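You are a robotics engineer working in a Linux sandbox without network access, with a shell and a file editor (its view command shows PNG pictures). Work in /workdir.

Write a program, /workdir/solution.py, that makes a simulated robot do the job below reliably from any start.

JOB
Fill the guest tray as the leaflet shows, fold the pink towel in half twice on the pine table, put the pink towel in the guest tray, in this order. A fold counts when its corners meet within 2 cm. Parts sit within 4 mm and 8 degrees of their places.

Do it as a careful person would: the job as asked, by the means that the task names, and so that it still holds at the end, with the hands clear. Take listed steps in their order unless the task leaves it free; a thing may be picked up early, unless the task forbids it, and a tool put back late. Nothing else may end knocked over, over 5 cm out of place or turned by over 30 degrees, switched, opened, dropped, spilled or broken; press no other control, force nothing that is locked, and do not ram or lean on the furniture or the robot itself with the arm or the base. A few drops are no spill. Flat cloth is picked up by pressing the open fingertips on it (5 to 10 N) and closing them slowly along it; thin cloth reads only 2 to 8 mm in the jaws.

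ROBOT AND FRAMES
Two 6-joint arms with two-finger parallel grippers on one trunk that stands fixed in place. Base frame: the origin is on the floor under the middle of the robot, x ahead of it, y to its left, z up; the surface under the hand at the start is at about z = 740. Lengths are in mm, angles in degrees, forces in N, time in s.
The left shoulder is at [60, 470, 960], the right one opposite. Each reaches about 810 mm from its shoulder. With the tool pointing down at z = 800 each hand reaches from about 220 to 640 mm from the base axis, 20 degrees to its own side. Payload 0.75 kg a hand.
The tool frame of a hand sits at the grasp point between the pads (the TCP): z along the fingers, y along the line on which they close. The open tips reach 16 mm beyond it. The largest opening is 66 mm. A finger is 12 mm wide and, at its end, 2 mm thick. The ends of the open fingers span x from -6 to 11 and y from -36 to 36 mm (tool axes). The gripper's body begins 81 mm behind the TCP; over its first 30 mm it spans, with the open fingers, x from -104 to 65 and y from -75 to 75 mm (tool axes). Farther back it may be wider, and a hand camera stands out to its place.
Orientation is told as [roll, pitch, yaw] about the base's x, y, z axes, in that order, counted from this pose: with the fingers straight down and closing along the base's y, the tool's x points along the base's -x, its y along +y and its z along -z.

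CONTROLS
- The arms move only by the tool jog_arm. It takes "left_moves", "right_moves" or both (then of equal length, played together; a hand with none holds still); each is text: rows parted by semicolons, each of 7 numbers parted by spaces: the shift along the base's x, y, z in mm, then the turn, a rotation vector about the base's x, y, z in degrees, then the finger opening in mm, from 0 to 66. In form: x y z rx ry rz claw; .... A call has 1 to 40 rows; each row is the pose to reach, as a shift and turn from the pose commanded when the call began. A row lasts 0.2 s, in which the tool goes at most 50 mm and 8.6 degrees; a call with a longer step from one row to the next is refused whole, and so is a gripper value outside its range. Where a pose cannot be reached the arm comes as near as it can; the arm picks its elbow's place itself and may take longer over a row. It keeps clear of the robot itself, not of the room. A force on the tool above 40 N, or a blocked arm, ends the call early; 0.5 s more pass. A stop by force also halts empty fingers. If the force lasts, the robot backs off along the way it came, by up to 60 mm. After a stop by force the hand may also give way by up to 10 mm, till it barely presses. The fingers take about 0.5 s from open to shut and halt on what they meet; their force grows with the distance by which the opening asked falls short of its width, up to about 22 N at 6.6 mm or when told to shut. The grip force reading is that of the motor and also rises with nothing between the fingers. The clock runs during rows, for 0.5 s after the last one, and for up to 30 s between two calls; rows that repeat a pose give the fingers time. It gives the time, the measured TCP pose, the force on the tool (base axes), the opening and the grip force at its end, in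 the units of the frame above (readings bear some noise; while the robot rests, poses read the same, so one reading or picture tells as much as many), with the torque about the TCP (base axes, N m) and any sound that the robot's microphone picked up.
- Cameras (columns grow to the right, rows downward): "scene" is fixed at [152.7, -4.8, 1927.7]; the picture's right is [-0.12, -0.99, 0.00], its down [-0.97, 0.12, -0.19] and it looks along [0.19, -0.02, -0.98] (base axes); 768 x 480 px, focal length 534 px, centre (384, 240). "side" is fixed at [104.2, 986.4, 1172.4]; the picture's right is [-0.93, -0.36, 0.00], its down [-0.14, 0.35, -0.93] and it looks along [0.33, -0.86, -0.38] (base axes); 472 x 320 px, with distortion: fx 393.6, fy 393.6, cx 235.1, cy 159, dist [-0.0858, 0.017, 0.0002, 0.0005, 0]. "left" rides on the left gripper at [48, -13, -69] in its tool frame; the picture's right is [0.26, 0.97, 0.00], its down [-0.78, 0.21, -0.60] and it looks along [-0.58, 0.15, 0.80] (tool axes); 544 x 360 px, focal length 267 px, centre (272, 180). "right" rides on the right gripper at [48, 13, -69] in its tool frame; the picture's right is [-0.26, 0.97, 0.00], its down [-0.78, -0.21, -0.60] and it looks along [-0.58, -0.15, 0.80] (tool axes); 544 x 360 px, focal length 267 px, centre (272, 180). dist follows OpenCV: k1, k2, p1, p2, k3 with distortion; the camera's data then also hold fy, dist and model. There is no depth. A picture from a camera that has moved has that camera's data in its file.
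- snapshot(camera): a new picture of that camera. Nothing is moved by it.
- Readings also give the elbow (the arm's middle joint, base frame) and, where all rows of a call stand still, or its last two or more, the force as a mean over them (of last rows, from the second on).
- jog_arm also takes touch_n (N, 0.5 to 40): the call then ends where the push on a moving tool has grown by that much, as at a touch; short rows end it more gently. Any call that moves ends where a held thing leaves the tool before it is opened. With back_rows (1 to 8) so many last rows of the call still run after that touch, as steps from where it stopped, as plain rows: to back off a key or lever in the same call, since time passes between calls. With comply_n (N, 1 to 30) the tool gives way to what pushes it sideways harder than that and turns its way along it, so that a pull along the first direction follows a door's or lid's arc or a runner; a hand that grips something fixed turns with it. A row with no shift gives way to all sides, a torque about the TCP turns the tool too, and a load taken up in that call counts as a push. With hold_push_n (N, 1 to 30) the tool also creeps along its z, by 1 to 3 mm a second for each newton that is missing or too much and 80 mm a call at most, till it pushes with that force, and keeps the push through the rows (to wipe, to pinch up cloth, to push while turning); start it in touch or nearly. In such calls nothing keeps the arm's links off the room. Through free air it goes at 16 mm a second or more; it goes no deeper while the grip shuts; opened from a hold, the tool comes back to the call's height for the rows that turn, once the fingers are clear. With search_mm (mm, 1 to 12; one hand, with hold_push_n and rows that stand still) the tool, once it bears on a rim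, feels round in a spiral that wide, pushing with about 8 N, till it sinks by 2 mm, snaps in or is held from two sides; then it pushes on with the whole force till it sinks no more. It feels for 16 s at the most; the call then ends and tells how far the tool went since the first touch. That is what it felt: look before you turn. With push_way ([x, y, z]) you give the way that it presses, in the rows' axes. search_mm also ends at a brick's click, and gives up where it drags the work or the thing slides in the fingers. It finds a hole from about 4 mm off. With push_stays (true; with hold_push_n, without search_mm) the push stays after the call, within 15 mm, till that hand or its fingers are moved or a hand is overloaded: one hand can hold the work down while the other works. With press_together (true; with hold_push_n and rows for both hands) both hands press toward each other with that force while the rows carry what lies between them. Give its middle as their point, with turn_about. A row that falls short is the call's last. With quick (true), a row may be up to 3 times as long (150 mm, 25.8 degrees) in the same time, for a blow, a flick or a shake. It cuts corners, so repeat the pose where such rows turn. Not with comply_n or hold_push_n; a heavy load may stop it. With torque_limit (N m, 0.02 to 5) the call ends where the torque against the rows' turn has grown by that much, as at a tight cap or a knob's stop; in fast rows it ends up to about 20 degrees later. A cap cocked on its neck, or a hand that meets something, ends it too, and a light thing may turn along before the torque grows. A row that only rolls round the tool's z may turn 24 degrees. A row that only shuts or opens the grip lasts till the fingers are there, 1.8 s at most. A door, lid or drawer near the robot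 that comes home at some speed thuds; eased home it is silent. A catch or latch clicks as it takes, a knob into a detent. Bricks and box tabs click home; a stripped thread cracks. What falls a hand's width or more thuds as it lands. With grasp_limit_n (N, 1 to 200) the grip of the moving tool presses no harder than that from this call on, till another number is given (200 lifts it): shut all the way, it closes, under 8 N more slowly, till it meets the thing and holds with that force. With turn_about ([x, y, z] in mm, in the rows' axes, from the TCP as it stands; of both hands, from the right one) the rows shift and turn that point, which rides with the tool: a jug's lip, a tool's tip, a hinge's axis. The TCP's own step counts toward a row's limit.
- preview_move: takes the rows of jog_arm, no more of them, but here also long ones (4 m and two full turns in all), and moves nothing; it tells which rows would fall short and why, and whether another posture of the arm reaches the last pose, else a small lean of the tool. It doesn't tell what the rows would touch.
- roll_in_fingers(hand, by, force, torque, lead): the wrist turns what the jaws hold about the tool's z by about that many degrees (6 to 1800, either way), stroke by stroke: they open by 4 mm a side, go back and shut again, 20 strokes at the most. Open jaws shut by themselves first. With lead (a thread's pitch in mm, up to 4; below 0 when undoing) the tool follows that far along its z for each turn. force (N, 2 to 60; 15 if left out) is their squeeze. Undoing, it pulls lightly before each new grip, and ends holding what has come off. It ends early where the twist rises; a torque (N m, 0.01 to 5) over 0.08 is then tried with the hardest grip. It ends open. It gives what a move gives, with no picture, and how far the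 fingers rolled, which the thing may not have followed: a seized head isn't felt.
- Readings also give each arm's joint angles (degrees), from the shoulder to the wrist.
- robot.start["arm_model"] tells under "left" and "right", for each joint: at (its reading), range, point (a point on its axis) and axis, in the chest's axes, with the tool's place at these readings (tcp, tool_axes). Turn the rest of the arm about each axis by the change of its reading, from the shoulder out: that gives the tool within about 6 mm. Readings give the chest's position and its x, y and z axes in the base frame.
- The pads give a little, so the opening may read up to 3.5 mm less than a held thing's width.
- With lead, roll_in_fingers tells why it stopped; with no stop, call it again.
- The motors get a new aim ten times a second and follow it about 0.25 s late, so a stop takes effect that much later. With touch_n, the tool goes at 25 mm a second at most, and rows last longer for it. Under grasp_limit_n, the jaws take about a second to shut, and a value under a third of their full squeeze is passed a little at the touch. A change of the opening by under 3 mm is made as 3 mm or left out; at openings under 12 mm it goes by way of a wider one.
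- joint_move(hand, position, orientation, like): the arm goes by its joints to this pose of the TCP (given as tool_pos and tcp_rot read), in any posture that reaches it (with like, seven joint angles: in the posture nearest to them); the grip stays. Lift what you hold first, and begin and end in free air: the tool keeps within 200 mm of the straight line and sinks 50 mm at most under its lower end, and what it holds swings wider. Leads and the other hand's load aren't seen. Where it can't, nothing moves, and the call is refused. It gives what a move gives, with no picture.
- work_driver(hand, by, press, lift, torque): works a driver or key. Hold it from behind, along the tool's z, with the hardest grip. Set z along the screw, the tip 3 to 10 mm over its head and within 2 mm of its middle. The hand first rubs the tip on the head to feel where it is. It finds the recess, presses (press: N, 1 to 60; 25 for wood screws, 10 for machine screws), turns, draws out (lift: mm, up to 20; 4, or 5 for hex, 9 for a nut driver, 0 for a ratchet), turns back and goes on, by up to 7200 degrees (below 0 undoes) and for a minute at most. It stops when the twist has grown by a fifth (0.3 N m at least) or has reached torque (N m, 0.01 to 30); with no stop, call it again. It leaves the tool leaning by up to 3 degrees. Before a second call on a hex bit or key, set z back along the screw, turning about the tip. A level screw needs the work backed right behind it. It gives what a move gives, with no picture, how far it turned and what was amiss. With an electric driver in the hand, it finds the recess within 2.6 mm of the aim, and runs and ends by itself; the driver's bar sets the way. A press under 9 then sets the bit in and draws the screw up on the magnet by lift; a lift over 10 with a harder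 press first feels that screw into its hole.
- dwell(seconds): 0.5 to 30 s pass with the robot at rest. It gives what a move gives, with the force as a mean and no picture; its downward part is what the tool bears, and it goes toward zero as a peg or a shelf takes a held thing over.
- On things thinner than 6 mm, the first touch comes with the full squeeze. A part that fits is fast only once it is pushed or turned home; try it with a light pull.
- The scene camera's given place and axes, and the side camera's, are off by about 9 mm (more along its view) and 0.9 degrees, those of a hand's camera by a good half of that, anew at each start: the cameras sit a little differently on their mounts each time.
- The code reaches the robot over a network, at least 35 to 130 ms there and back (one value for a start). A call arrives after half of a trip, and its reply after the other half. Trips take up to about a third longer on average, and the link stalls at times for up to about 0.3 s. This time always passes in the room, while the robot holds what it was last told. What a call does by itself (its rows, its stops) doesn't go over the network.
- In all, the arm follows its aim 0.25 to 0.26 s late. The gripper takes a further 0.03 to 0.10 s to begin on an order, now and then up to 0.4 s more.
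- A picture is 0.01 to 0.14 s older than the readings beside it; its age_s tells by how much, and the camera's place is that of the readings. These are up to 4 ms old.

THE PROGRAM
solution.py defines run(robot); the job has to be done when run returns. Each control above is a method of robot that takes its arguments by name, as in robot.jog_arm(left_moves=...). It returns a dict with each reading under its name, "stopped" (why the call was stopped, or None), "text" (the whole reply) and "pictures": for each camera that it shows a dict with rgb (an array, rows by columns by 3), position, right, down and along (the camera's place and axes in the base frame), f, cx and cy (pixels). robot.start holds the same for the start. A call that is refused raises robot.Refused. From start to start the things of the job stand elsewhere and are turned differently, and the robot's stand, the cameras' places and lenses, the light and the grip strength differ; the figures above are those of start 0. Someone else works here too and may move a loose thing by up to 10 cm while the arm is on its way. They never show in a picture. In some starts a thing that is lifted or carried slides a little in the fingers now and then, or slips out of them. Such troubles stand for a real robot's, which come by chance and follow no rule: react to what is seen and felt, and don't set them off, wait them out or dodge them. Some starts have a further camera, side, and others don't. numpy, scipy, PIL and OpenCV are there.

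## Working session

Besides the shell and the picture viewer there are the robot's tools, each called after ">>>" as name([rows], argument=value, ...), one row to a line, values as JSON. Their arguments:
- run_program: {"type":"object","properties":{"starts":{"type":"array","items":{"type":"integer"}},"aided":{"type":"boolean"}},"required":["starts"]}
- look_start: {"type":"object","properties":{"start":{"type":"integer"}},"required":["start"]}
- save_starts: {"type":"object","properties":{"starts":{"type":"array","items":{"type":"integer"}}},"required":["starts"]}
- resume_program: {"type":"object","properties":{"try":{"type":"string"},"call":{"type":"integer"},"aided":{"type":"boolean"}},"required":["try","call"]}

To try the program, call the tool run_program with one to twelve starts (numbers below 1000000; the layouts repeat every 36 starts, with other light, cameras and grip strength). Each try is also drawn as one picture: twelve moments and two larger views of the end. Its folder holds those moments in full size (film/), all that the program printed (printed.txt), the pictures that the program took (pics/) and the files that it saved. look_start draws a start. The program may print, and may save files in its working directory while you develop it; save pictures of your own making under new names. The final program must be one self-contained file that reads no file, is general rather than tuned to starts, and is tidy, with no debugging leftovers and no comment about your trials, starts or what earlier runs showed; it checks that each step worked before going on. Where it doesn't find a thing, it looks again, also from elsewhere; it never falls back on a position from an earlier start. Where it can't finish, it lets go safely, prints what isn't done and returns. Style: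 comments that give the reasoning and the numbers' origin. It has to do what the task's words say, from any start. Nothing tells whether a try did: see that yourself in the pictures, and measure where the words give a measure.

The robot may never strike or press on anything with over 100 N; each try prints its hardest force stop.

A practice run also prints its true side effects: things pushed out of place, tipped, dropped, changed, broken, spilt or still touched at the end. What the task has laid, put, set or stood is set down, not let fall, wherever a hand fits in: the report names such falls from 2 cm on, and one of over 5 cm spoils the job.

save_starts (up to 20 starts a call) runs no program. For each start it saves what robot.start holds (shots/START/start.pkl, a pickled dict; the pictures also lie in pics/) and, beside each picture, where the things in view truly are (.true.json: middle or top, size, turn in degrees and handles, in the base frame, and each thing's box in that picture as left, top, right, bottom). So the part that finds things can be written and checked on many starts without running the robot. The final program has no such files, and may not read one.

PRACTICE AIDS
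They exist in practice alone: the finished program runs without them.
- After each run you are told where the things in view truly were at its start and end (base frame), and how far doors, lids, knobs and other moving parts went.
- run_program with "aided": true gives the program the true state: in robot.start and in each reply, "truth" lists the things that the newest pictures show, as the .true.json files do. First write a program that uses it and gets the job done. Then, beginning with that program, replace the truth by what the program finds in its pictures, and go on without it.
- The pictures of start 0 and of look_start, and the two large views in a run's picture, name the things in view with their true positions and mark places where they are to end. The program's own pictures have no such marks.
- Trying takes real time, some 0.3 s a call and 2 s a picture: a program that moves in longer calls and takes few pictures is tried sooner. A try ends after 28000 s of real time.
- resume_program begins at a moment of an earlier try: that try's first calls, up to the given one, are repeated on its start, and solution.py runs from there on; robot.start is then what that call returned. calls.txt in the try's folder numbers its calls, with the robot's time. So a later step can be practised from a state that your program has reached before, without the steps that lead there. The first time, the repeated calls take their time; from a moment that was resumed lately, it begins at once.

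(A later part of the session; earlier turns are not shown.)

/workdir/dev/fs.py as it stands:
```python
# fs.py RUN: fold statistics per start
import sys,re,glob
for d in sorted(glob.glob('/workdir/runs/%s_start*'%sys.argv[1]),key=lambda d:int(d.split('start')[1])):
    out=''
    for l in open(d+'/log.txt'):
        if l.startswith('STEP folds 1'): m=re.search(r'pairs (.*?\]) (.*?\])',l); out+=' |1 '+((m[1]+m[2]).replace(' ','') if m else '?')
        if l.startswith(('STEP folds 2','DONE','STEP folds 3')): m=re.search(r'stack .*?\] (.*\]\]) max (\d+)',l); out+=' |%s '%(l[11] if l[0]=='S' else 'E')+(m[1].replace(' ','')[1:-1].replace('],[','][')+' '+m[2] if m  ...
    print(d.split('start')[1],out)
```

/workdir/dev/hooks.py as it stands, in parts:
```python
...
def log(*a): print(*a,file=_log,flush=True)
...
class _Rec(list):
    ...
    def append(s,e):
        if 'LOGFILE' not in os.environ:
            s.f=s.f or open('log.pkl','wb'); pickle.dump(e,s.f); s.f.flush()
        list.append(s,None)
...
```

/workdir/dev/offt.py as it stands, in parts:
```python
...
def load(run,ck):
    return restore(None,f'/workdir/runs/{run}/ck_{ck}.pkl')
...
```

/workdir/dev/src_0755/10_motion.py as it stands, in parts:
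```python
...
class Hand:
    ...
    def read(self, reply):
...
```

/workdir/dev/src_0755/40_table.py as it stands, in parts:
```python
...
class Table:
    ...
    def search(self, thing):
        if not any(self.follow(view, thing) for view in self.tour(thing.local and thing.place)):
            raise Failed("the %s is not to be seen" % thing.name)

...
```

>>> run_program(starts=[100,103,106,109,112,115,118,121,124,127,130,133], aided=true)

```text
start 100: the program ran to its end; ended at 1082 s after 615 calls; force stops 0; side effects: none; picture: runs/078_start100/film.png
truly, at the start (base frame, mm): soap dish middle [327.0, 360.0, 750.0], turned -29.0 degrees; guest soap middle [562.0, 230.0, 752.0], turned 68.0 degrees; tumbler middle [572.0, 447.0, 784.0], turned 109.0 degrees; guest lotion middle [739.0, 264.0, 780.0], turned 57.0 degrees; guest shampoo middle [584.0, 352.0, 780.0], turned -27.0 degrees; pink towel middle [459.0, 59.0, 761.0], its own corners [[362.0, 0.0, 743.0], [452.0, -19.0, 749.0], [607.0, -21.0, 744.0], [373.0, 28.0, 797.0]], 28% lying open; pine table top [615.0, 0.0, 740.0], turned -90.0 degrees; guest tray top [445.0, -238.0, 745.0], turned -90.0 degrees
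truly, at the end (base frame, mm): soap dish middle [367.0, -381.0, 755.0], turned 90.0 degrees; guest soap middle [367.0, -382.0, 761.0], turned -89.0 degrees; tumbler middle [533.0, -382.0, 789.0], turned 43.0 degrees; guest lotion middle [459.0, -359.0, 784.0], turned 105.0 degrees; guest shampoo middle [458.0, -402.0, 784.0], turned -130.0 degrees; pink towel middle [393.0, 77.0, 755.0], its own corners [[332.0, -35.0, 743.0], [330.0, -12.0, 749.0], [342.0, -28.0, 753.0], [324.0, -11.0, 762.0]], 26% lying open; pine table top [615.0, 0.0, 740.0], turned -90.0 degrees; guest tray top [445.0, -238.0, 745.0], turned -90.0 degrees

start 103: the program ran to its end; ended at 1045 s after 583 calls; force stops 1, the hardest at 40 N; side effects: none; picture: runs/078_start103/film.png
truly, at the start (base frame, mm): soap dish middle [572.0, 203.0, 750.0], turned -84.0 degrees; guest soap middle [377.0, 369.0, 752.0], turned 89.0 degrees; tumbler middle [351.0, 255.0, 784.0], turned -21.0 degrees; guest lotion middle [462.0, 406.0, 780.0], turned -59.0 degrees; guest shampoo middle [553.0, 352.0, 780.0], turned -167.0 degrees; pink towel middle [417.0, 15.0, 762.0], its own corners [[317.0, -40.0, 743.0], [407.0, -64.0, 748.0], [557.0, -61.0, 745.0], [329.0, -11.0, 797.0]], 28% lying open; pine table top [565.0, -50.0, 740.0], turned -90.0 degrees; guest tray top [395.0, -288.0, 745.0], turned -90.0 degrees; guest tray middle [395.0, -335.0, 752.0], turned -90.0 degrees
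truly, at the end (base frame, mm): soap dish middle [315.0, -430.0, 755.0], turned 90.0 degrees; guest soap middle [314.0, -431.0, 761.0], turned -90.0 degrees; tumbler middle [485.0, -429.0, 789.0], turned -128.0 degrees; guest lotion middle [407.0, -409.0, 784.0], turned -101.0 degrees; guest shampoo middle [408.0, -453.0, 784.0], turned 93.0 degrees; pink towel middle [378.0, 116.0, 756.0], its own corners [[339.0, 7.0, 746.0], [332.0, 14.0, 743.0], [329.0, 11.0, 761.0], [335.0, -3.0, 750.0]], 25% lying open; pine table top [565.0, -50.0, 740.0], turned -90.0 degrees; guest tray top [395.0, -288.0, 745.0], turned -90.0 degrees; guest tray middle [395.0, -335.0, 752.0], turned -90.0 degrees

start 106: the program ran to its end; ended at 985 s after 589 calls; force stops 0; side effects: none; picture: runs/078_start106/film.png
truly, at the start (base frame, mm): soap dish middle [502.0, 282.0, 750.0], turned 121.0 degrees; guest soap middle [426.0, 400.0, 752.0], turned -121.0 degrees; tumbler middle [701.0, 259.0, 784.0], turned 177.0 degrees; guest lotion middle [396.0, 236.0, 780.0], turned -126.0 degrees; guest shampoo middle [598.0, 225.0, 780.0], turned -76.0 degrees; pink towel middle [411.0, 22.0, 761.0], its own corners [[298.0, 12.0, 743.0], [412.0, -59.0, 743.0], [573.0, -57.0, 743.0], [319.0, -14.0, 801.0]], 28% lying open; pine table top [565.0, -50.0, 740.0], turned -90.0 degrees; guest tray top [395.0, -288.0, 745.0], turned -90.0 degrees; guest tray middle [395.0, -335.0, 752.0], turned -90.0 degrees; leaflet middle [682.0, -285.0, 873.0], turned -94.0 degrees
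truly, at the end (base frame, mm): soap dish middle [317.0, -430.0, 755.0], turned 90.0 degrees; guest soap middle [315.0, -433.0, 761.0], turned 91.0 degrees; tumbler middle [487.0, -432.0, 789.0], turned -132.0 degrees; guest lotion middle [408.0, -410.0, 784.0], turned -177.0 degrees; guest shampoo middle [407.0, -452.0, 784.0], turned -175.0 degrees; pink towel middle [389.0, 81.0, 754.0], its own corners [[355.0, -25.0, 769.0], [327.0, -25.0, 763.0], [334.0, -26.0, 743.0], [341.0, -27.0, 752.0]], 27% lying open; pine table top [565.0, -50.0, 740.0], turned -90.0 degrees; guest tray top [395.0, -288.0, 745.0], turned -90.0 degrees; guest tray middle [395.0, -335.0, 752.0], turned -90.0 degrees

start 109: the program ran to its end; ended at 134 s after 71 calls; force stops 0; side effects: none; picture: runs/078_start109/film.png
truly, at the start (base frame, mm): soap dish middle [330.0, 393.0, 750.0], turned 160.0 degrees; guest soap middle [630.0, 375.0, 752.0], turned 109.0 degrees; tumbler middle [612.0, 119.0, 784.0], turned 130.0 degrees; guest lotion middle [288.0, 227.0, 780.0], turned -5.0 degrees; guest shampoo middle [355.0, 212.0, 780.0], turned 168.0 degrees; pink towel middle [447.0, -31.0, 760.0], its own corners [[339.0, -60.0, 743.0], [439.0, -106.0, 743.0], [590.0, -128.0, 743.0], [355.0, -52.0, 793.0]], 28% lying open; pine table top [615.0, -100.0, 740.0], turned -90.0 degrees; guest tray top [445.0, -338.0, 745.0], turned -90.0 degrees
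truly, at the end (base frame, mm): soap dish middle [298.0, 352.0, 750.0], turned 161.0 degrees; guest soap middle [630.0, 375.0, 752.0], turned 109.0 degrees; tumbler middle [612.0, 119.0, 784.0], turned 130.0 degrees; guest lotion middle [288.0, 227.0, 780.0], turned -5.0 degrees; guest shampoo middle [355.0, 212.0, 780.0], turned 168.0 degrees; pink towel middle [447.0, -31.0, 760.0], its own corners [[339.0, -60.0, 743.0], [439.0, -106.0, 743.0], [590.0, -128.0, 743.0], [355.0, -52.0, 793.0]], 28% lying open; pine table top [615.0, -100.0, 740.0], turned -90.0 degrees; guest tray top [445.0, -338.0, 745.0], turned -90.0 degrees; guest tray middle [445.0, -385.0, 752.0], turned -90.0 degrees
FAILED the soap dish is not in its place: the soap dish is not where it was

start 112: the program ran to its end; ended at 199 s after 142 calls; force stops 0; side effects: none; picture: runs/078_start112/film.png
truly, at the start (base frame, mm): soap dish middle [551.0, 453.0, 750.0], turned 176.0 degrees; guest soap middle [316.0, 325.0, 752.0], turned 105.0 degrees; tumbler middle [638.0, 233.0, 784.0], turned 129.0 degrees; guest lotion middle [389.0, 279.0, 780.0], turned -3.0 degrees; guest shampoo middle [430.0, 379.0, 780.0], turned -54.0 degrees; pink towel middle [373.0, 56.0, 760.0], its own corners [[255.0, 74.0, 743.0], [342.0, -9.0, 743.0], [492.0, -76.0, 743.0], [277.0, 60.0, 775.0]], 29% lying open; pine table top [565.0, 0.0, 740.0], turned -90.0 degrees; guest tray top [395.0, -238.0, 745.0], turned -90.0 degrees; guest tray middle [395.0, -285.0, 752.0], turned -90.0 degrees
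truly, at the end (base frame, mm): soap dish middle [318.0, -380.0, 755.0], turned -90.0 degrees; guest soap middle [284.0, -165.0, 776.0], turned 131.0 degrees; tumbler middle [638.0, 233.0, 784.0], turned 129.0 degrees; guest lotion middle [389.0, 279.0, 780.0], turned -3.0 degrees; guest shampoo middle [430.0, 379.0, 780.0], turned -54.0 degrees; pink towel middle [373.0, 56.0, 760.0], its own corners [[255.0, 74.0, 743.0], [342.0, -9.0, 743.0], [492.0, -76.0, 743.0], [277.0, 60.0, 775.0]], 29% lying open; pine table top [565.0, 0.0, 740.0], turned -90.0 degrees; guest tray top [395.0, -238.0, 745.0], turned -90.0 degrees
FAILED the guest soap is not in its place: no way was found to take it to the tray

start 115: the program ran to its end; ended at 667 s after 461 calls; force stops 0; side effects: none; picture: runs/078_start115/film.png
truly, at the start (base frame, mm): soap dish middle [499.0, 442.0, 750.0], turned 77.0 degrees; guest soap middle [341.0, 387.0, 752.0], turned 7.0 degrees; tumbler middle [638.0, 513.0, 784.0], turned 89.0 degrees; guest lotion middle [339.0, 515.0, 780.0], turned -90.0 degrees; guest shampoo middle [276.0, 421.0, 780.0], turned 64.0 degrees; pink towel middle [404.0, 92.0, 759.0], its own corners [[292.0, 125.0, 743.0], [365.0, 35.0, 743.0], [524.0, -40.0, 743.0], [308.0, 100.0, 789.0]], 28% lying open; pine table top [565.0, 50.0, 740.0], turned -90.0 degrees; guest tray top [395.0, -188.0, 745.0], turned -90.0 degrees; guest tray middle [395.0, -235.0, 752.0], turned -90.0 degrees
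truly, at the end (base frame, mm): soap dish middle [316.0, -331.0, 755.0], turned -90.0 degrees; guest soap middle [316.0, -333.0, 761.0], turned -90.0 degrees; tumbler middle [483.0, -332.0, 790.0], turned -9.0 degrees; guest lotion middle [408.0, -309.0, 784.0], turned -119.0 degrees; guest shampoo middle [408.0, -352.0, 784.0], turned -42.0 degrees; pink towel middle [385.0, 88.0, 755.0], its own corners [[327.0, 1.0, 758.0], [336.0, -22.0, 759.0], [355.0, -29.0, 752.0], [345.0, -24.0, 743.0]], 26% lying open; pine table top [565.0, 50.0, 740.0], turned -90.0 degrees; guest tray top [395.0, -188.0, 745.0], turned -90.0 degrees
CRASH RuntimeError('spoilt')

start 118: the program ran to its end; ended at 818 s after 528 calls; force stops 0; side effects: none; picture: runs/078_start118/film.png
truly, at the start (base frame, mm): soap dish middle [520.0, 258.0, 750.0], turned -17.0 degrees; guest soap middle [521.0, 474.0, 752.0], turned -128.0 degrees; tumbler middle [651.0, 465.0, 784.0], turned -172.0 degrees; guest lotion middle [362.0, 330.0, 780.0], turned 31.0 degrees; guest shampoo middle [613.0, 313.0, 780.0], turned -31.0 degrees; pink towel middle [408.0, 81.0, 761.0], its own corners [[297.0, 76.0, 743.0], [391.0, 5.0, 743.0], [535.0, -41.0, 745.0], [322.0, 79.0, 798.0]], 26% lying open; pine table top [565.0, 0.0, 740.0], turned -90.0 degrees; guest tray top [395.0, -238.0, 745.0], turned -90.0 degrees; guest tray middle [395.0, -285.0, 752.0], turned -90.0 degrees
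truly, at the end (base frame, mm): soap dish middle [317.0, -381.0, 755.0], turned -90.0 degrees; guest soap middle [316.0, -382.0, 761.0], turned 89.0 degrees; tumbler middle [484.0, -381.0, 789.0], turned 120.0 degrees; guest lotion middle [407.0, -361.0, 784.0], turned 28.0 degrees; guest shampoo middle [407.0, -403.0, 784.0], turned -135.0 degrees; pink towel middle [394.0, 91.0, 755.0], its own corners [[305.0, 20.0, 755.0], [320.0, -1.0, 754.0], [321.0, -6.0, 747.0], [314.0, 9.0, 743.0]], 26% lying open; pine table top [565.0, 0.0, 740.0], turned -90.0 degrees; guest tray top [394.0, -238.0, 745.0], turned -90.0 degrees
CRASH RuntimeError('spoilt')

start 121: the program ran to its end; ended at 883 s after 516 calls; force stops 0; side effects: none; picture: runs/078_start121/film.png
truly, at the start (base frame, mm): soap dish middle [496.0, 295.0, 750.0], turned -6.0 degrees; guest soap middle [335.0, 220.0, 752.0], turned 118.0 degrees; tumbler middle [597.0, 95.0, 784.0], turned -128.0 degrees; guest lotion middle [583.0, 376.0, 780.0], turned -91.0 degrees; guest shampoo middle [587.0, 285.0, 780.0], turned -19.0 degrees; pink towel middle [518.0, 3.0, 760.0], its own corners [[410.0, -8.0, 743.0], [492.0, -64.0, 743.0], [647.0, -102.0, 743.0], [420.0, 3.0, 796.0]], 28% lying open; pine table top [615.0, -100.0, 740.0], turned -90.0 degrees; guest tray top [445.0, -338.0, 745.0], turned -90.0 degrees; guest tray middle [445.0, -385.0, 752.0], turned -90.0 degrees
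truly, at the end (base frame, mm): soap dish middle [368.0, -479.0, 755.0], turned -90.0 degrees; guest soap middle [366.0, -480.0, 761.0], turned -90.0 degrees; tumbler middle [534.0, -479.0, 789.0], turned -88.0 degrees; guest lotion middle [457.0, -459.0, 784.0], turned -84.0 degrees; guest shampoo middle [457.0, -503.0, 784.0], turned 90.0 degrees; pink towel middle [383.0, 82.0, 753.0], its own corners [[330.0, -20.0, 765.0], [327.0, -36.0, 751.0], [324.0, -21.0, 749.0], [328.0, -14.0, 743.0]], 27% lying open; pine table top [615.0, -100.0, 740.0], turned -90.0 degrees; guest tray top [445.0, -338.0, 745.0], turned -90.0 degrees; guest tray middle [445.0, -385.0, 752.0], turned -90.0 degrees

start 124: the program ran to its end; ended at 1098 s after 651 calls; force stops 0; side effects: none; picture: runs/078_start124/film.png
truly, at the start (base frame, mm): soap dish middle [450.0, 246.0, 750.0], turned 81.0 degrees; guest soap middle [443.0, 440.0, 752.0], turned -76.0 degrees; tumbler middle [328.0, 343.0, 784.0], turned -67.0 degrees; guest lotion middle [715.0, 222.0, 780.0], turned -6.0 degrees; guest shampoo middle [572.0, 399.0, 780.0], turned 103.0 degrees; pink towel middle [471.0, -66.0, 760.0], its own corners [[388.0, -143.0, 743.0], [484.0, -139.0, 748.0], [639.0, -117.0, 744.0], [406.0, -121.0, 805.0]], 28% lying open; pine table top [615.0, -100.0, 740.0], turned -90.0 degrees; guest tray top [445.0, -338.0, 745.0], turned -90.0 degrees
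truly, at the end (base frame, mm): soap dish middle [368.0, -481.0, 755.0], turned 90.0 degrees; guest soap middle [367.0, -482.0, 761.0], turned 90.0 degrees; tumbler middle [535.0, -483.0, 789.0], turned -162.0 degrees; guest lotion middle [458.0, -460.0, 784.0], turned -39.0 degrees; guest shampoo middle [457.0, -502.0, 784.0], turned 1.0 degrees; pink towel middle [381.0, 98.0, 753.0], its own corners [[311.0, -15.0, 743.0], [312.0, -3.0, 759.0], [308.0, 24.0, 743.0], [321.0, -3.0, 743.0]], 27% lying open; pine table top [615.0, -100.0, 740.0], turned -90.0 degrees; guest tray top [445.0, -338.0, 745.0], turned -90.0 degrees; guest tray middle [445.0, -385.0, 752.0], turned -90.0 degrees

start 127: the program ran to its end; ended at 817 s after 510 calls; force stops 0; side effects: none; picture: runs/078_start127/film.png
truly, at the start (base frame, mm): soap dish middle [745.0, 307.0, 750.0], turned 26.0 degrees; guest soap middle [507.0, 456.0, 752.0], turned -106.0 degrees; tumbler middle [296.0, 244.0, 784.0], turned 37.0 degrees; guest lotion middle [680.0, 153.0, 780.0], turned 63.0 degrees; guest shampoo middle [328.0, 381.0, 780.0], turned -128.0 degrees; pink towel middle [371.0, 58.0, 759.0], its own corners [[262.0, 54.0, 743.0], [348.0, -17.0, 743.0], [503.0, -65.0, 743.0], [282.0, 63.0, 801.0]], 27% lying open; pine table top [565.0, 0.0, 740.0], turned -90.0 degrees; guest tray top [395.0, -238.0, 745.0], turned -90.0 degrees; guest tray middle [395.0, -285.0, 752.0], turned -90.0 degrees
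truly, at the end (base frame, mm): soap dish middle [317.0, -382.0, 755.0], turned -90.0 degrees; guest soap middle [320.0, -382.0, 761.0], turned 89.0 degrees; tumbler middle [485.0, -383.0, 789.0], turned -37.0 degrees; guest lotion middle [406.0, -361.0, 784.0], turned 65.0 degrees; guest shampoo middle [407.0, -404.0, 784.0], turned 123.0 degrees; pink towel middle [382.0, 65.0, 753.0], its own corners [[300.0, -33.0, 753.0], [309.0, -52.0, 743.0], [329.0, -31.0, 748.0], [318.0, -23.0, 743.0]], 28% lying open; pine table top [565.0, 0.0, 740.0], turned -90.0 degrees; guest tray top [395.0, -238.0, 745.0], turned -90.0 degrees

start 130: the program ran to its end; ended at 791 s after 477 calls; force stops 0; side effects: none; picture: runs/078_start130/film.png
truly, at the start (base frame, mm): soap dish middle [304.0, 416.0, 750.0], turned -41.0 degrees; guest soap middle [324.0, 250.0, 752.0], turned -60.0 degrees; tumbler middle [420.0, 472.0, 784.0], turned -129.0 degrees; guest lotion middle [311.0, 327.0, 780.0], turned -70.0 degrees; guest shampoo middle [432.0, 225.0, 780.0], turned 76.0 degrees; pink towel middle [437.0, 64.0, 760.0], its own corners [[319.0, 70.0, 743.0], [405.0, 3.0, 743.0], [567.0, -51.0, 743.0], [340.0, 53.0, 789.0]], 28% lying open; pine table top [565.0, -50.0, 740.0], turned -90.0 degrees; guest tray top [395.0, -288.0, 745.0], turned -90.0 degrees; guest tray middle [395.0, -335.0, 752.0], turned -90.0 degrees
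truly, at the end (base frame, mm): soap dish middle [317.0, -429.0, 755.0], turned 90.0 degrees; guest soap middle [317.0, -430.0, 761.0], turned -91.0 degrees; tumbler middle [485.0, -432.0, 789.0], turned 89.0 degrees; guest lotion middle [407.0, -409.0, 784.0], turned -102.0 degrees; guest shampoo middle [407.0, -452.0, 784.0], turned 50.0 degrees; pink towel middle [381.0, 96.0, 754.0], its own corners [[322.0, -4.0, 771.0], [318.0, -18.0, 745.0], [319.0, 9.0, 748.0], [323.0, 0.0, 743.0]], 26% lying open; pine table top [565.0, -50.0, 740.0], turned -90.0 degrees; guest tray top [396.0, -287.0, 745.0], turned -90.0 degrees; guest tray middle [395.0, -334.0, 752.0], turned -90.0 degrees

start 133: the program ran to its end; ended at 840 s after 503 calls; force stops 0; side effects: none; picture: runs/078_start133/film.png
truly, at the start (base frame, mm): soap dish middle [347.0, 293.0, 750.0], turned 93.0 degrees; guest soap middle [602.0, 240.0, 752.0], turned -156.0 degrees; tumbler middle [465.0, 412.0, 784.0], turned -18.0 degrees; guest lotion middle [537.0, 124.0, 780.0], turned 79.0 degrees; guest shampoo middle [517.0, 267.0, 780.0], turned 78.0 degrees; pink towel middle [458.0, -25.0, 761.0], its own corners [[374.0, -98.0, 743.0], [470.0, -99.0, 748.0], [625.0, -65.0, 746.0], [393.0, -72.0, 802.0]], 29% lying open; pine table top [615.0, -100.0, 740.0], turned -90.0 degrees; guest tray top [445.0, -338.0, 745.0], turned -90.0 degrees; guest tray middle [445.0, -385.0, 752.0], turned -90.0 degrees
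truly, at the end (base frame, mm): soap dish middle [366.0, -481.0, 755.0], turned -90.0 degrees; guest soap middle [366.0, -483.0, 761.0], turned -90.0 degrees; tumbler middle [535.0, -480.0, 789.0], turned -136.0 degrees; guest lotion middle [457.0, -458.0, 784.0], turned 72.0 degrees; guest shampoo middle [457.0, -502.0, 784.0], turned -34.0 degrees; pink towel middle [387.0, 87.0, 753.0], its own corners [[324.0, -11.0, 765.0], [323.0, -25.0, 753.0], [329.0, -16.0, 747.0], [322.0, -11.0, 743.0]], 27% lying open; pine table top [615.0, -100.0, 740.0], turned -90.0 degrees; guest tray top [445.0, -338.0, 745.0], turned -90.0 degrees; guest tray middle [445.0, -385.0, 752.0], turned -90.0 degrees
```

```bash
cd /workdir; cat > dev/tc.py <<'EOF'
# tc.py RUN: one line per table cycle
import sys,glob,re
for d in sorted(glob.glob('/workdir/runs/%s_start*'%sys.argv[1])):
    L=open(d+'/log.txt').read().split('\n'); out=[]; cur=None
    for l in L:
        if l.startswith(('TRIAL','REAL')):
            v=re.findall(r"': (-?\d+)",l); m=re.search(r'(\[\[.*\]\]) max (\d+)',l)
            cur=[l[0]+' '+'/'.join(v)+(' '+m[1].replace(' ','') if not out else '')+' '+m[2]]; out.append(cur)
        elif cur is not None:
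            w=l.split()
            if not w: continue
            if w[0]=='pushed': cur.append('rim '+w[2])
            elif w[0] in('closed','lifted','hang','laid','quick'): cur.append(w[0][0]+w[1]+'!'*('SHORT' in l))
            elif w[0]=='FAILED': cur.append('MISS' if 'slipped' in l else l.strip()[:50])
            elif w[0]=='after' or w[0]=='DONE':
                m=re.search(r'(\[\[.*\]\]) max (\d+)',l); cur.append('=> '+(m[1].replace(' ','')+' '+m[2] if m else l))
    print(d.split('start')[1]); [print('   ',' '.join(c)) for c in out]
EOF
python3 dev/tc.py 078; python3 dev/fs.py 078 | cut -c1-200
```

```text
100
    T 32/30/12/48/36 [[-1,0,6],[3,-10,12],[1,1,23]] 11 rim 2 c8.9 l8.9 h8.9 q8.9 l8.9 => [[3,-4,5],[10,-11,12],[-1,-2,21]] 15
    T 32/12/7/62/29 15 rim 1 c10.7 l10.7 h10.0 q9.6 l9.6 => [[-2,23,6],[10,7,10],[-8,24,19]] 25
    T 32/30/7/48/29 25 FAILED the folded towel lies out of the right hand => [[-2,23,6],[10,7,10],[-8,24,19]] 25
    T 44/12/7/48/29 25 FAILED the folded towel lies out of the right hand => [[-2,23,6],[10,7,10],[-8,24,19]] 25
    T 44/30/7/48/29 25 FAILED the folded towel lies out of the right hand => [[-2,23,6],[10,7,10],[-8,24,19]] 25
    T 32/12/7/48/29 25 FAILED the folded towel lies out of the right hand => [[-2,23,6],[10,7,10],[-8,24,19]] 25
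    T 44/30/7/48/29 25 FAILED the folded towel lies out of the right hand => [[-2,23,6],[10,7,10],[-8,24,19]] 25
    T 44/12/7/62/36 25 FAILED the folded towel lies out of the right hand => [[-2,23,6],[10,7,10],[-8,24,19]] 25
    R  25 FAILED the folded towel lies out of the right hand FAILED the folded towel lies out of the right hand FAILED the folded towel lies out of the right hand => [[-2,23,6],[10,7,10],[-8,24,19]] 25
103
    T 32/30/12/48/29 [[3,-3,5],[-8,-10,12],[-2,3,18]] 14 rim 4 c8.7 l8.6 h8.4 q8.4 l8.4 => [[7,-7,3],[3,-17,7],[-3,-3,18]] 17
    T 44/30/12/48/36 17 FAILED the folded towel lies out of the right hand => [[7,-7,3],[3,-17,7],[-3,-3,18]] 17
    T 44/30/12/62/36 17 FAILED the folded towel lies out of the right hand => [[7,-7,3],[3,-17,7],[-3,-3,18]] 17
    T 44/30/12/62/29 17 FAILED the folded towel lies out of the right hand => [[7,-7,3],[3,-17,7],[-3,-3,18]] 17
    T 32/30/12/48/29 17 FAILED the folded towel lies out of the right hand => [[7,-7,3],[3,-17,7],[-3,-3,18]] 17
    T 32/30/12/62/29 17 FAILED the folded towel lies out of the right hand => [[7,-7,3],[3,-17,7],[-3,-3,18]] 17
    T 44/30/12/48/36 17 FAILED the folded towel lies out of the right hand => [[7,-7,3],[3,-17,7],[-3,-3,18]] 17
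    T 32/12/7/48/36 17 FAILED the folded towel lies out of the right hand => [[7,-7,3],[3,-17,7],[-3,-3,18]] 17
    R  17 FAILED the folded towel lies out of the right hand FAILED the folded towel lies out of the right hand FAILED the folded towel lies out of the right hand => [[7,-7,3],[3,-17,7],[-3,-3,18]] 17
106
    T 44/30/7/62/36 [[1,0,6],[21,-2,20],[1,-2,27]] 21 rim -14 c8.5 l8.4 h8.2 q8.2 l8.0 => [[1,-2,6],[25,-13,15],[-5,-8,15]] 30
    T 32/30/7/62/36 30 rim -8 c8.6 l8.6 h8.6 q8.5 l8.5 => [[2,0,6],[24,-8,15],[-5,-5,17]] 29
    T 32/30/7/62/29 29 rim -14 c11.2 l11.0 h10.4 q10.3 l10.2 => [[7,-1,9],[21,1,26],[-7,1,20]] 28
    T 44/12/12/48/36 28 FAILED the folded towel lies out of the right hand => [[7,-1,9],[21,1,26],[-7,1,20]] 28
    T 44/30/7/62/36 28 FAILED the folded towel lies out of the right hand => [[7,-1,9],[21,1,26],[-7,1,20]] 28
    T 44/30/7/62/29 28 FAILED the folded towel lies out of the right hand => [[7,-1,9],[21,1,26],[-7,1,20]] 28
    T 44/30/12/62/36 28 FAILED the folded towel lies out of the right hand => [[7,-1,9],[21,1,26],[-7,1,20]] 28
    T 32/30/7/62/29 28 FAILED the folded towel lies out of the right hand => [[7,-1,9],[21,1,26],[-7,1,20]] 28
    R  28 FAILED the folded towel lies out of the right hand FAILED the folded towel lies out of the right hand FAILED the folded towel lies out of the right hand => [[7,-1,9],[-7,1,20],[21,1,26]] 28
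109
112
115
    T 32/12/12/48/29 [[4,-4,4],[-12,6,16],[-4,12,21]] 19 rim -7 c10.9 l10.6 h10.2 q10.2 l10.2 => [[10,-5,9],[-9,2,16],[-18,25,15]] 41
    R  41
118
    T 44/12/12/48/29 [[2,-4,5],[-8,-7,11],[-4,-3,21]] 11 rim 2 c8.8 l8.8 h8.5 q8.5 l8.5 => [[4,-7,3],[-3,-12,9],[-7,-10,18]] 12
    T 32/12/12/48/36 12 rim 18 c9.2 l9.2 h9.0 q9.0 l9.0 => [[6,-9,3],[3,-6,10],[-11,9,16]] 25
    T 44/30/7/62/29 25 rim -1 c13.2 l13.0 h12.8 q12.8 l12.8 => [[7,-15,4],[6,-10,11],[-9,11,12]] 31
    R  31
121
    T 32/12/7/48/36 [[-4,-7,6],[-1,-22,8],[2,-6,22]] 22 FAILED the folded towel lies out of the right hand => [[-4,-7,6],[-1,-22,8],[2,-6,22]] 22
    T 44/30/12/48/29 22 FAILED the folded towel lies out of the right hand => [[-4,-7,6],[-1,-22,8],[2,-6,22]] 22
    T 44/30/12/48/29 22 FAILED the folded towel lies out of the right hand => [[-4,-7,6],[-1,-22,8],[2,-6,22]] 22
    T 32/12/12/48/36 22 FAILED the folded towel lies out of the right hand => [[-4,-7,6],[-1,-22,8],[2,-6,22]] 22
    T 44/30/12/48/36 22 FAILED the folded towel lies out of the right hand => [[-4,-7,6],[-1,-22,8],[2,-6,22]] 22
    T 44/30/7/48/29 22 FAILED the folded towel lies out of the right hand => [[-4,-7,6],[-1,-22,8],[2,-6,22]] 22
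    T 32/12/12/62/36 22 FAILED the folded towel lies out of the right hand => [[-4,-7,6],[-1,-22,8],[2,-6,22]] 22
    T 32/12/12/62/29 22 FAILED the folded towel lies out of the right hand => [[-4,-7,6],[-1,-22,8],[2,-6,22]] 22
    R  22 FAILED the folded towel lies out of the right hand FAILED the folded towel lies out of the right hand FAILED the folded towel lies out of the right hand => [[-4,-7,6],[-1,-22,8],[2,-6,22]] 22
124
    T 32/30/7/62/29 [[-1,-2,5],[-8,-12,10],[0,1,25]] 15 rim 2 c8.5 l8.5 h8.2 q8.1 l7.9 => [[1,-7,5],[-9,-13,10],[-2,3,25]] 17
    T 32/30/12/62/29 17 rim 2 c8.7 l8.5 h8.2 q8.1 l8.1 => [[4,-25,0],[-4,-37,0],[-3,-19,19]] 37
    R  37 rim -6 c7.0 l7.0 MISS rim -5 c8.2 l8.1 MISS rim -7 c7.9 l7.6 MISS => [[-3,39,0],[10,12,0],[1,12,16]] 39
127
    T 32/12/7/62/29 [[1,-5,5],[-9,-17,14],[-10,-5,20]] 19 rim 8 c7.3 l7.3 MISS => [[13,-7,4],[-10,-17,5],[-14,-4,14]] 27
    T 32/30/7/62/29 27 rim 10 c9.1 l8.8 MISS => [[10,-7,4],[-13,-17,7],[-17,-1,14]] 28
    T 44/30/7/48/29 28 rim 10 c8.8 l8.4 MISS => [[11,-7,4],[-11,-27,3],[-18,-10,11]] 30
    T 32/12/7/62/36 30 rim -6 c8.0 l8.0 MISS => [[11,-8,5],[-9,-29,0],[-18,-10,10]] 30
    T 44/12/12/62/36 30 FAILED the folded towel lies out of the right hand => [[11,-8,5],[-9,-29,0],[-18,-10,10]] 30
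    T 32/30/7/48/36 30 FAILED the folded towel lies out of the right hand => [[11,-8,5],[-9,-29,0],[-18,-10,10]] 30
    T 44/12/7/62/36 30 FAILED the folded towel lies out of the right hand => [[11,-8,5],[-9,-29,0],[-18,-10,10]] 30
    T 44/12/12/62/29 30 FAILED the folded towel lies out of the right hand => [[11,-8,5],[-9,-29,0],[-18,-10,10]] 30
    R  30 FAILED the folded towel lies out of the right hand FAILED the folded towel lies out of the right hand FAILED the folded towel lies out of the right hand => [[9,29,0],[20,21,5],[-9,19,10]] 30
130
    T 32/12/12/48/29 [[-5,-4,5],[-10,-20,9],[5,2,20]] 27 rim 11 c9.6 l9.2 h8.8 q8.4 l8.4 => [[-4,9,5],[-5,-18,2],[-1,-4,28]] 27
    T 32/30/12/48/36 27 FAILED the folded towel lies out of the right hand => [[-4,9,5],[-5,-18,2],[-1,-4,28]] 27
    T 32/30/7/48/29 27 FAILED the folded towel lies out of the right hand => [[-4,9,5],[-5,-18,2],[-1,-4,28]] 27
    T 32/12/7/48/36 27 FAILED the folded towel lies out of the right hand => [[-4,9,5],[-5,-18,2],[-1,-4,28]] 27
    T 44/12/12/62/36 27 FAILED the folded towel lies out of the right hand => [[-4,9,5],[-5,-18,2],[-1,-4,28]] 27
    T 44/30/12/62/29 27 FAILED the folded towel lies out of the right hand => [[-4,9,5],[-5,-18,2],[-1,-4,28]] 27
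    T 32/30/7/48/29 27 FAILED the folded towel lies out of the right hand => [[-4,9,5],[-5,-18,2],[-1,-4,28]] 27
    T 32/30/7/48/36 27 FAILED the folded towel lies out of the right hand => [[-4,9,5],[-5,-18,2],[-1,-4,28]] 27
    R  27 FAILED the folded towel lies out of the right hand FAILED the folded towel lies out of the right hand FAILED the folded towel lies out of the right hand => [[-5,-18,2],[-4,9,5],[-1,-4,28]] 27
133
    T 32/12/12/62/36 [[-1,-6,6],[-7,-7,14],[1,2,23]] 12 rim 2 c8.4 l8.4 MISS => [[7,-5,4],[1,-14,10],[2,0,22]] 14
    T 44/12/12/62/29 14 FAILED the folded towel lies out of the right hand => [[7,-5,4],[1,-14,10],[2,0,22]] 14
    T 44/12/12/62/29 14 FAILED the folded towel lies out of the right hand => [[7,-5,4],[1,-14,10],[2,0,22]] 14
    T 44/12/7/48/36 14 FAILED the folded towel lies out of the right hand => [[7,-5,4],[1,-14,10],[2,0,22]] 14
    T 32/12/7/62/29 14 FAILED the folded towel lies out of the right hand => [[7,-5,4],[1,-14,10],[2,0,22]] 14
    T 32/30/12/48/36 14 FAILED the folded towel lies out of the right hand => [[7,-5,4],[1,-14,10],[2,0,22]] 14
    T 44/30/7/48/36 14 FAILED the folded towel lies out of the right hand => [[7,-5,4],[1,-14,10],[2,0,22]] 14
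    T 44/12/12/62/36 14 FAILED the folded towel lies out of the right hand => [[7,-5,4],[1,-14,10],[2,0,22]] 14
    R  14 FAILED the folded towel lies out of the right hand FAILED the folded towel lies out of the right hand FAILED the folded towel lies out of the right hand => [[7,-5,4],[1,-14,10],[2,0,22]] 14
100  |1 [0,0,6][2,-21,13] |2 [-1,0,6][3,-10,12][1,1,23] 11 |E [-2,23,6][10,7,10][-8,24,19] 25
103  |1 [5,-2,4][-5,-17,6] |2 [3,-3,5][-8,-10,12][-2,3,18] 14 |E [7,-7,3][3,-17,7][-3,-3,18] 17
106  |1 [3,-1,6][14,-22,15] |2 [1,0,6][21,-2,20][1,-2,27] 21 |E [7,-1,9][-7,1,20][21,1,26] 28
109 
112 
115  |1 [6,-4,4][8,-20,6] |2 [4,-4,4][-12,6,16][-4,12,21] 19
118  |1 [3,-5,4][-2,-24,7] |2 [2,-4,5][-8,-7,11][-4,-3,21] 11
121  |1 [-4,-5,5][-10,-15,6] |2 [-4,-7,6][-1,-22,8][2,-6,22] 22 |E [-4,-7,6][-1,-22,8][2,-6,22] 22
124  |1 [0,0,6][-4,-9,14] |2 [-1,-2,5][-8,-12,10][0,1,25] 15 |E [-3,39,0][10,12,0][1,12,16] 39
127  |1 [3,-5,4][-5,-17,6] |2 [1,-5,5][-9,-17,14][-10,-5,20] 19 |E [9,29,0][20,21,5][-9,19,10] 30
130  |1 [-1,-4,6][-5,-16,6] |2 [-5,-4,5][-10,-20,9][5,2,20] 27 |E [-5,-18,2][-4,9,5][-1,-4,28] 27
133  |1 [4,-7,6][-3,-19,7] |2 [-1,-6,6][-7,-7,14][1,2,23] 12 |E [7,-5,4][1,-14,10][2,0,22] 14
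```

```bash
cd /workdir
python3 - <<'EOF'
import pickle,glob,cv2,numpy as np,re
ims=[]
for d in sorted(glob.glob('/workdir/runs/078_start*')):
    L=open(d+'/log.txt').read().split('\n')
    idx=[i for i,l in enumerate(L) if l.startswith('CHECKPOINT fold1')]
    if not idx: continue
    R=[];f=open(d+'/log.pkl','rb')
    while True:
        try:R.append(pickle.load(f))
        except EOFError:break
    looks=[int(l.split()[1]) for l in L[idx[-1]:] if l.startswith('LOOK') and 'left' in l][:2]
    print(d[-3:],[l.strip() for l in L[idx[-1]:idx[-1]+16] if 'inspect' in l or 'closed' in l])
    r=R[looks[1]]
    ims.append(cv2.putText(np.uint8(255*(r['pic']['rgb'][0:260,110:430][::-1,::-1]/255.)**.8).copy(),d[-3:],(2,14),0,.55,(0,0,255),2))
c=5;ims+=[ims[0]*0]*(-len(ims)%c)
cv2.imwrite('/workdir/view/a.png',np.vstack([np.hstack(ims[k:k+c]) for k in range(0,len(ims),c)])[...,::-1])
EOF
grep -v '^LOOK\|fit ' runs/078_start130/log.txt | sed -n '/CHECKPOINT flat/,/TRIAL/p' | cut -c1-220
```

```text
100 ['inspect left 2 [1.5 0.5 0. ] err [[-1, -3, -6], [-1, -3, -12]]', 'inspect left 2 [1.9 4.3 0. ] err [[1, 21, -16], [3, 0, -3]]', 'closed [(5.5, 29, 6)]']
103 ['inspect left 2 [-0.8  0.8  0. ] err [[-8, -5, -11], [-3, -7, -7]]', 'inspect left 2 [-0.1  3.8  0. ] err [[-3, 0, -3], [2, 17, -9]]', 'closed [(6.6, 27, 6)]']
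106 ['inspect left 2 [-0.2  3.4  0. ] err [[2, 4, -3], [-1, 5, -9]]', 'inspect left 2 [0.2 1.2 0. ] err [[-12, 28, -18], [2, 6, -3]]', 'closed [(7.7, 26, 5)]']
115 ['inspect left 2 [3.2 1.2 0. ] err [[-7, 4, -9], [-1, 0, -5]]', 'inspect left 2 [-0.6  1.8  0. ] err [[-9, 4, -3], [-17, 24, -9]]', 'closed [(8.9, 25, 4)]']
118 ['inspect left 2 [-0.3  1.3  0. ] err [[3, -1, -8], [6, -6, -4]]', 'inspect left 2 [-0.8  3.2  0. ] err [[3, 1, -3], [5, 25, -10]]', 'closed [(7.5, 27, 5)]']
121 ['inspect left 2 [ 2.3 -0.3  0. ] err [[13, -1, -10], [9, -6, -5]]', 'inspect left 2 [0.7 2.3 0. ] err [[-3, 4, -3], [7, 19, -9]]', 'closed [(4.4, 29, 5)]']
124 ['inspect left 2 [4.3 2.9 0. ] err [[4, -3, -3], [4, -3, -9]]', 'inspect left 2 [8.1 4.  0. ] err [[2, 11, -20], [-2, 2, -6]]', 'closed [(4.3, 30, 6)]']
127 ['inspect left 2 [-0.6  1.3  0. ] err [[-1, -5, -7], [2, -10, -3]]', 'inspect left 2 [1.3 4.6 0. ] err [[0, 0, -4], [5, 17, -10]]', 'closed [(3.8, 30, 8)]']
130 ['inspect left 2 [1.6 1.  0. ] err [[1, -3, -9], [0, -7, -3]]', 'inspect left 2 [1.8 2.4 0. ] err [[1, 1, -4], [6, 17, -10]]', 'closed [(4.4, 29, 6)]']
133 ['inspect left 2 [0.8 2.3 0. ] err [[-3, -3, -9], [1, -10, -3]]', 'inspect left 2 [2.3 0.8 0. ] err [[5, -3, -5], [8, 16, -12]]', 'closed [(7.2, 28, 6)]']
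CHECKPOINT flat_1 call 360 t 508.2
  plan right cost 6 [(5, [64, 51, 66, -3, 56, -20]), (-15, [52, 61, 48, 14, 76, -40])]
  plan left cost 7 [(5, [8, 18, 137, 0, 19, -90]), (-15, [12, 27, 118, 4, 48, -80])]
  inspect right 2 [0.2 2.1 0. ] err [[-2, 2, -4]]
  inspect left 2 [-1.  -1.9  0. ] err [[-2, 1, -7]]
  closed [(4.0, 35, 4), (4.0, 40, 3)]
FILM 91 t534 ([[323, 428, 745], [495, 420, 844], [499, 4, 831], [330, -7, 743]], 0.7) L [500. 399. 857.] 3.6 R [498.  15. 853.] 4.0
half [np.True_, np.True_] [(array([327.,  -9., 740.]), 4, 'err [[-3, -2, -3]]'), (array([323.6, 430.5, 740. ]), 3, 'err [[1, 3, -5]]')] t534 open 0.70 [[330, -7, 743], [499, 4, 831], [323, 428, 745], [495, 420, 844]] [3.
  hover right 2 [-2.3  0.6  0. ] err [[-5, 1, -3]]
  hover left 2 [-2.2  0.7  0. ] err [[-3, 1, -5]]
  landed [([0.9, 0.1, 0.5], 3.8), ([1.6, -0.6, 0.2], 3.6)]
FILM 94 t539 ([[323, 428, 746], [352, 416, 760], [356, -10, 758], [329, -7, 743]], 0.52) L [357. 396. 772.] 3.6 R [360.   7. 773.] 3.8
landed t539 open 0.52 pairs [27, -3, 15] [29, -12, 14] [3.6, 3.8]
STEP folds 1 area 0.53 [4, 2, 0, 1] t547 open 0.52 pairs [-1, -4, 6] [-5, -16, 6] [43.8, 43.8]
  sides [443 132 437 135] area 1.02
CHECKPOINT fold1_2 call 385 t 546.8
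  plan left cost 17 [(14, [0, 23, 126, 26, 32, -23]), (0, [54, 58, 52, 0, 68, 58])]
  inspect left 2 [1.6 1.  0. ] err [[1, -3, -9], [0, -7, -3]]
  inspect left 2 [1.8 2.4 0. ] err [[1, 1, -4], [6, 17, -10]]
  plan left cost 17 [(14, [0, 24, 125, 26, 33, -24]), (0, [54, 58, 52, 0, 68, 58])]
  closed [(4.4, 29, 6)]
FILM 98 t563 ([[330, 421, 744], [315, 408, 759], [333, -12, 749], [334, -8, 743]], 0.5) L [377. 403. 779.] 3.4 R [ 230. -633. 1023.] 43.8
pinched t563 open 0.50 pairs [-1, -4, 6] [-15, -13, 15] [3.4, 43.8]
  landed [ 0.7 -0.7  3.5] 3.2
STEP folds 2 area 0.27 [6, 2, 2, 4] t575 open 0.27 stack [334, -8, 743] [[-5, -4, 5], [-10, -20, 9], [5, 2, 20]] max 27 [43.8, 43.8]
  sides [233 128 214 141] area 0.99
CHECKPOINT fold2_3 call 400 t 575.2
TRIAL {'tilt': 32, 'mid': 12, 'push': 12, 'aside': 48, 'h': 29} [334, -8, 3] [[-5, -4, 5], [-10, -20, 9], [5, 2, 20]] max 27
```

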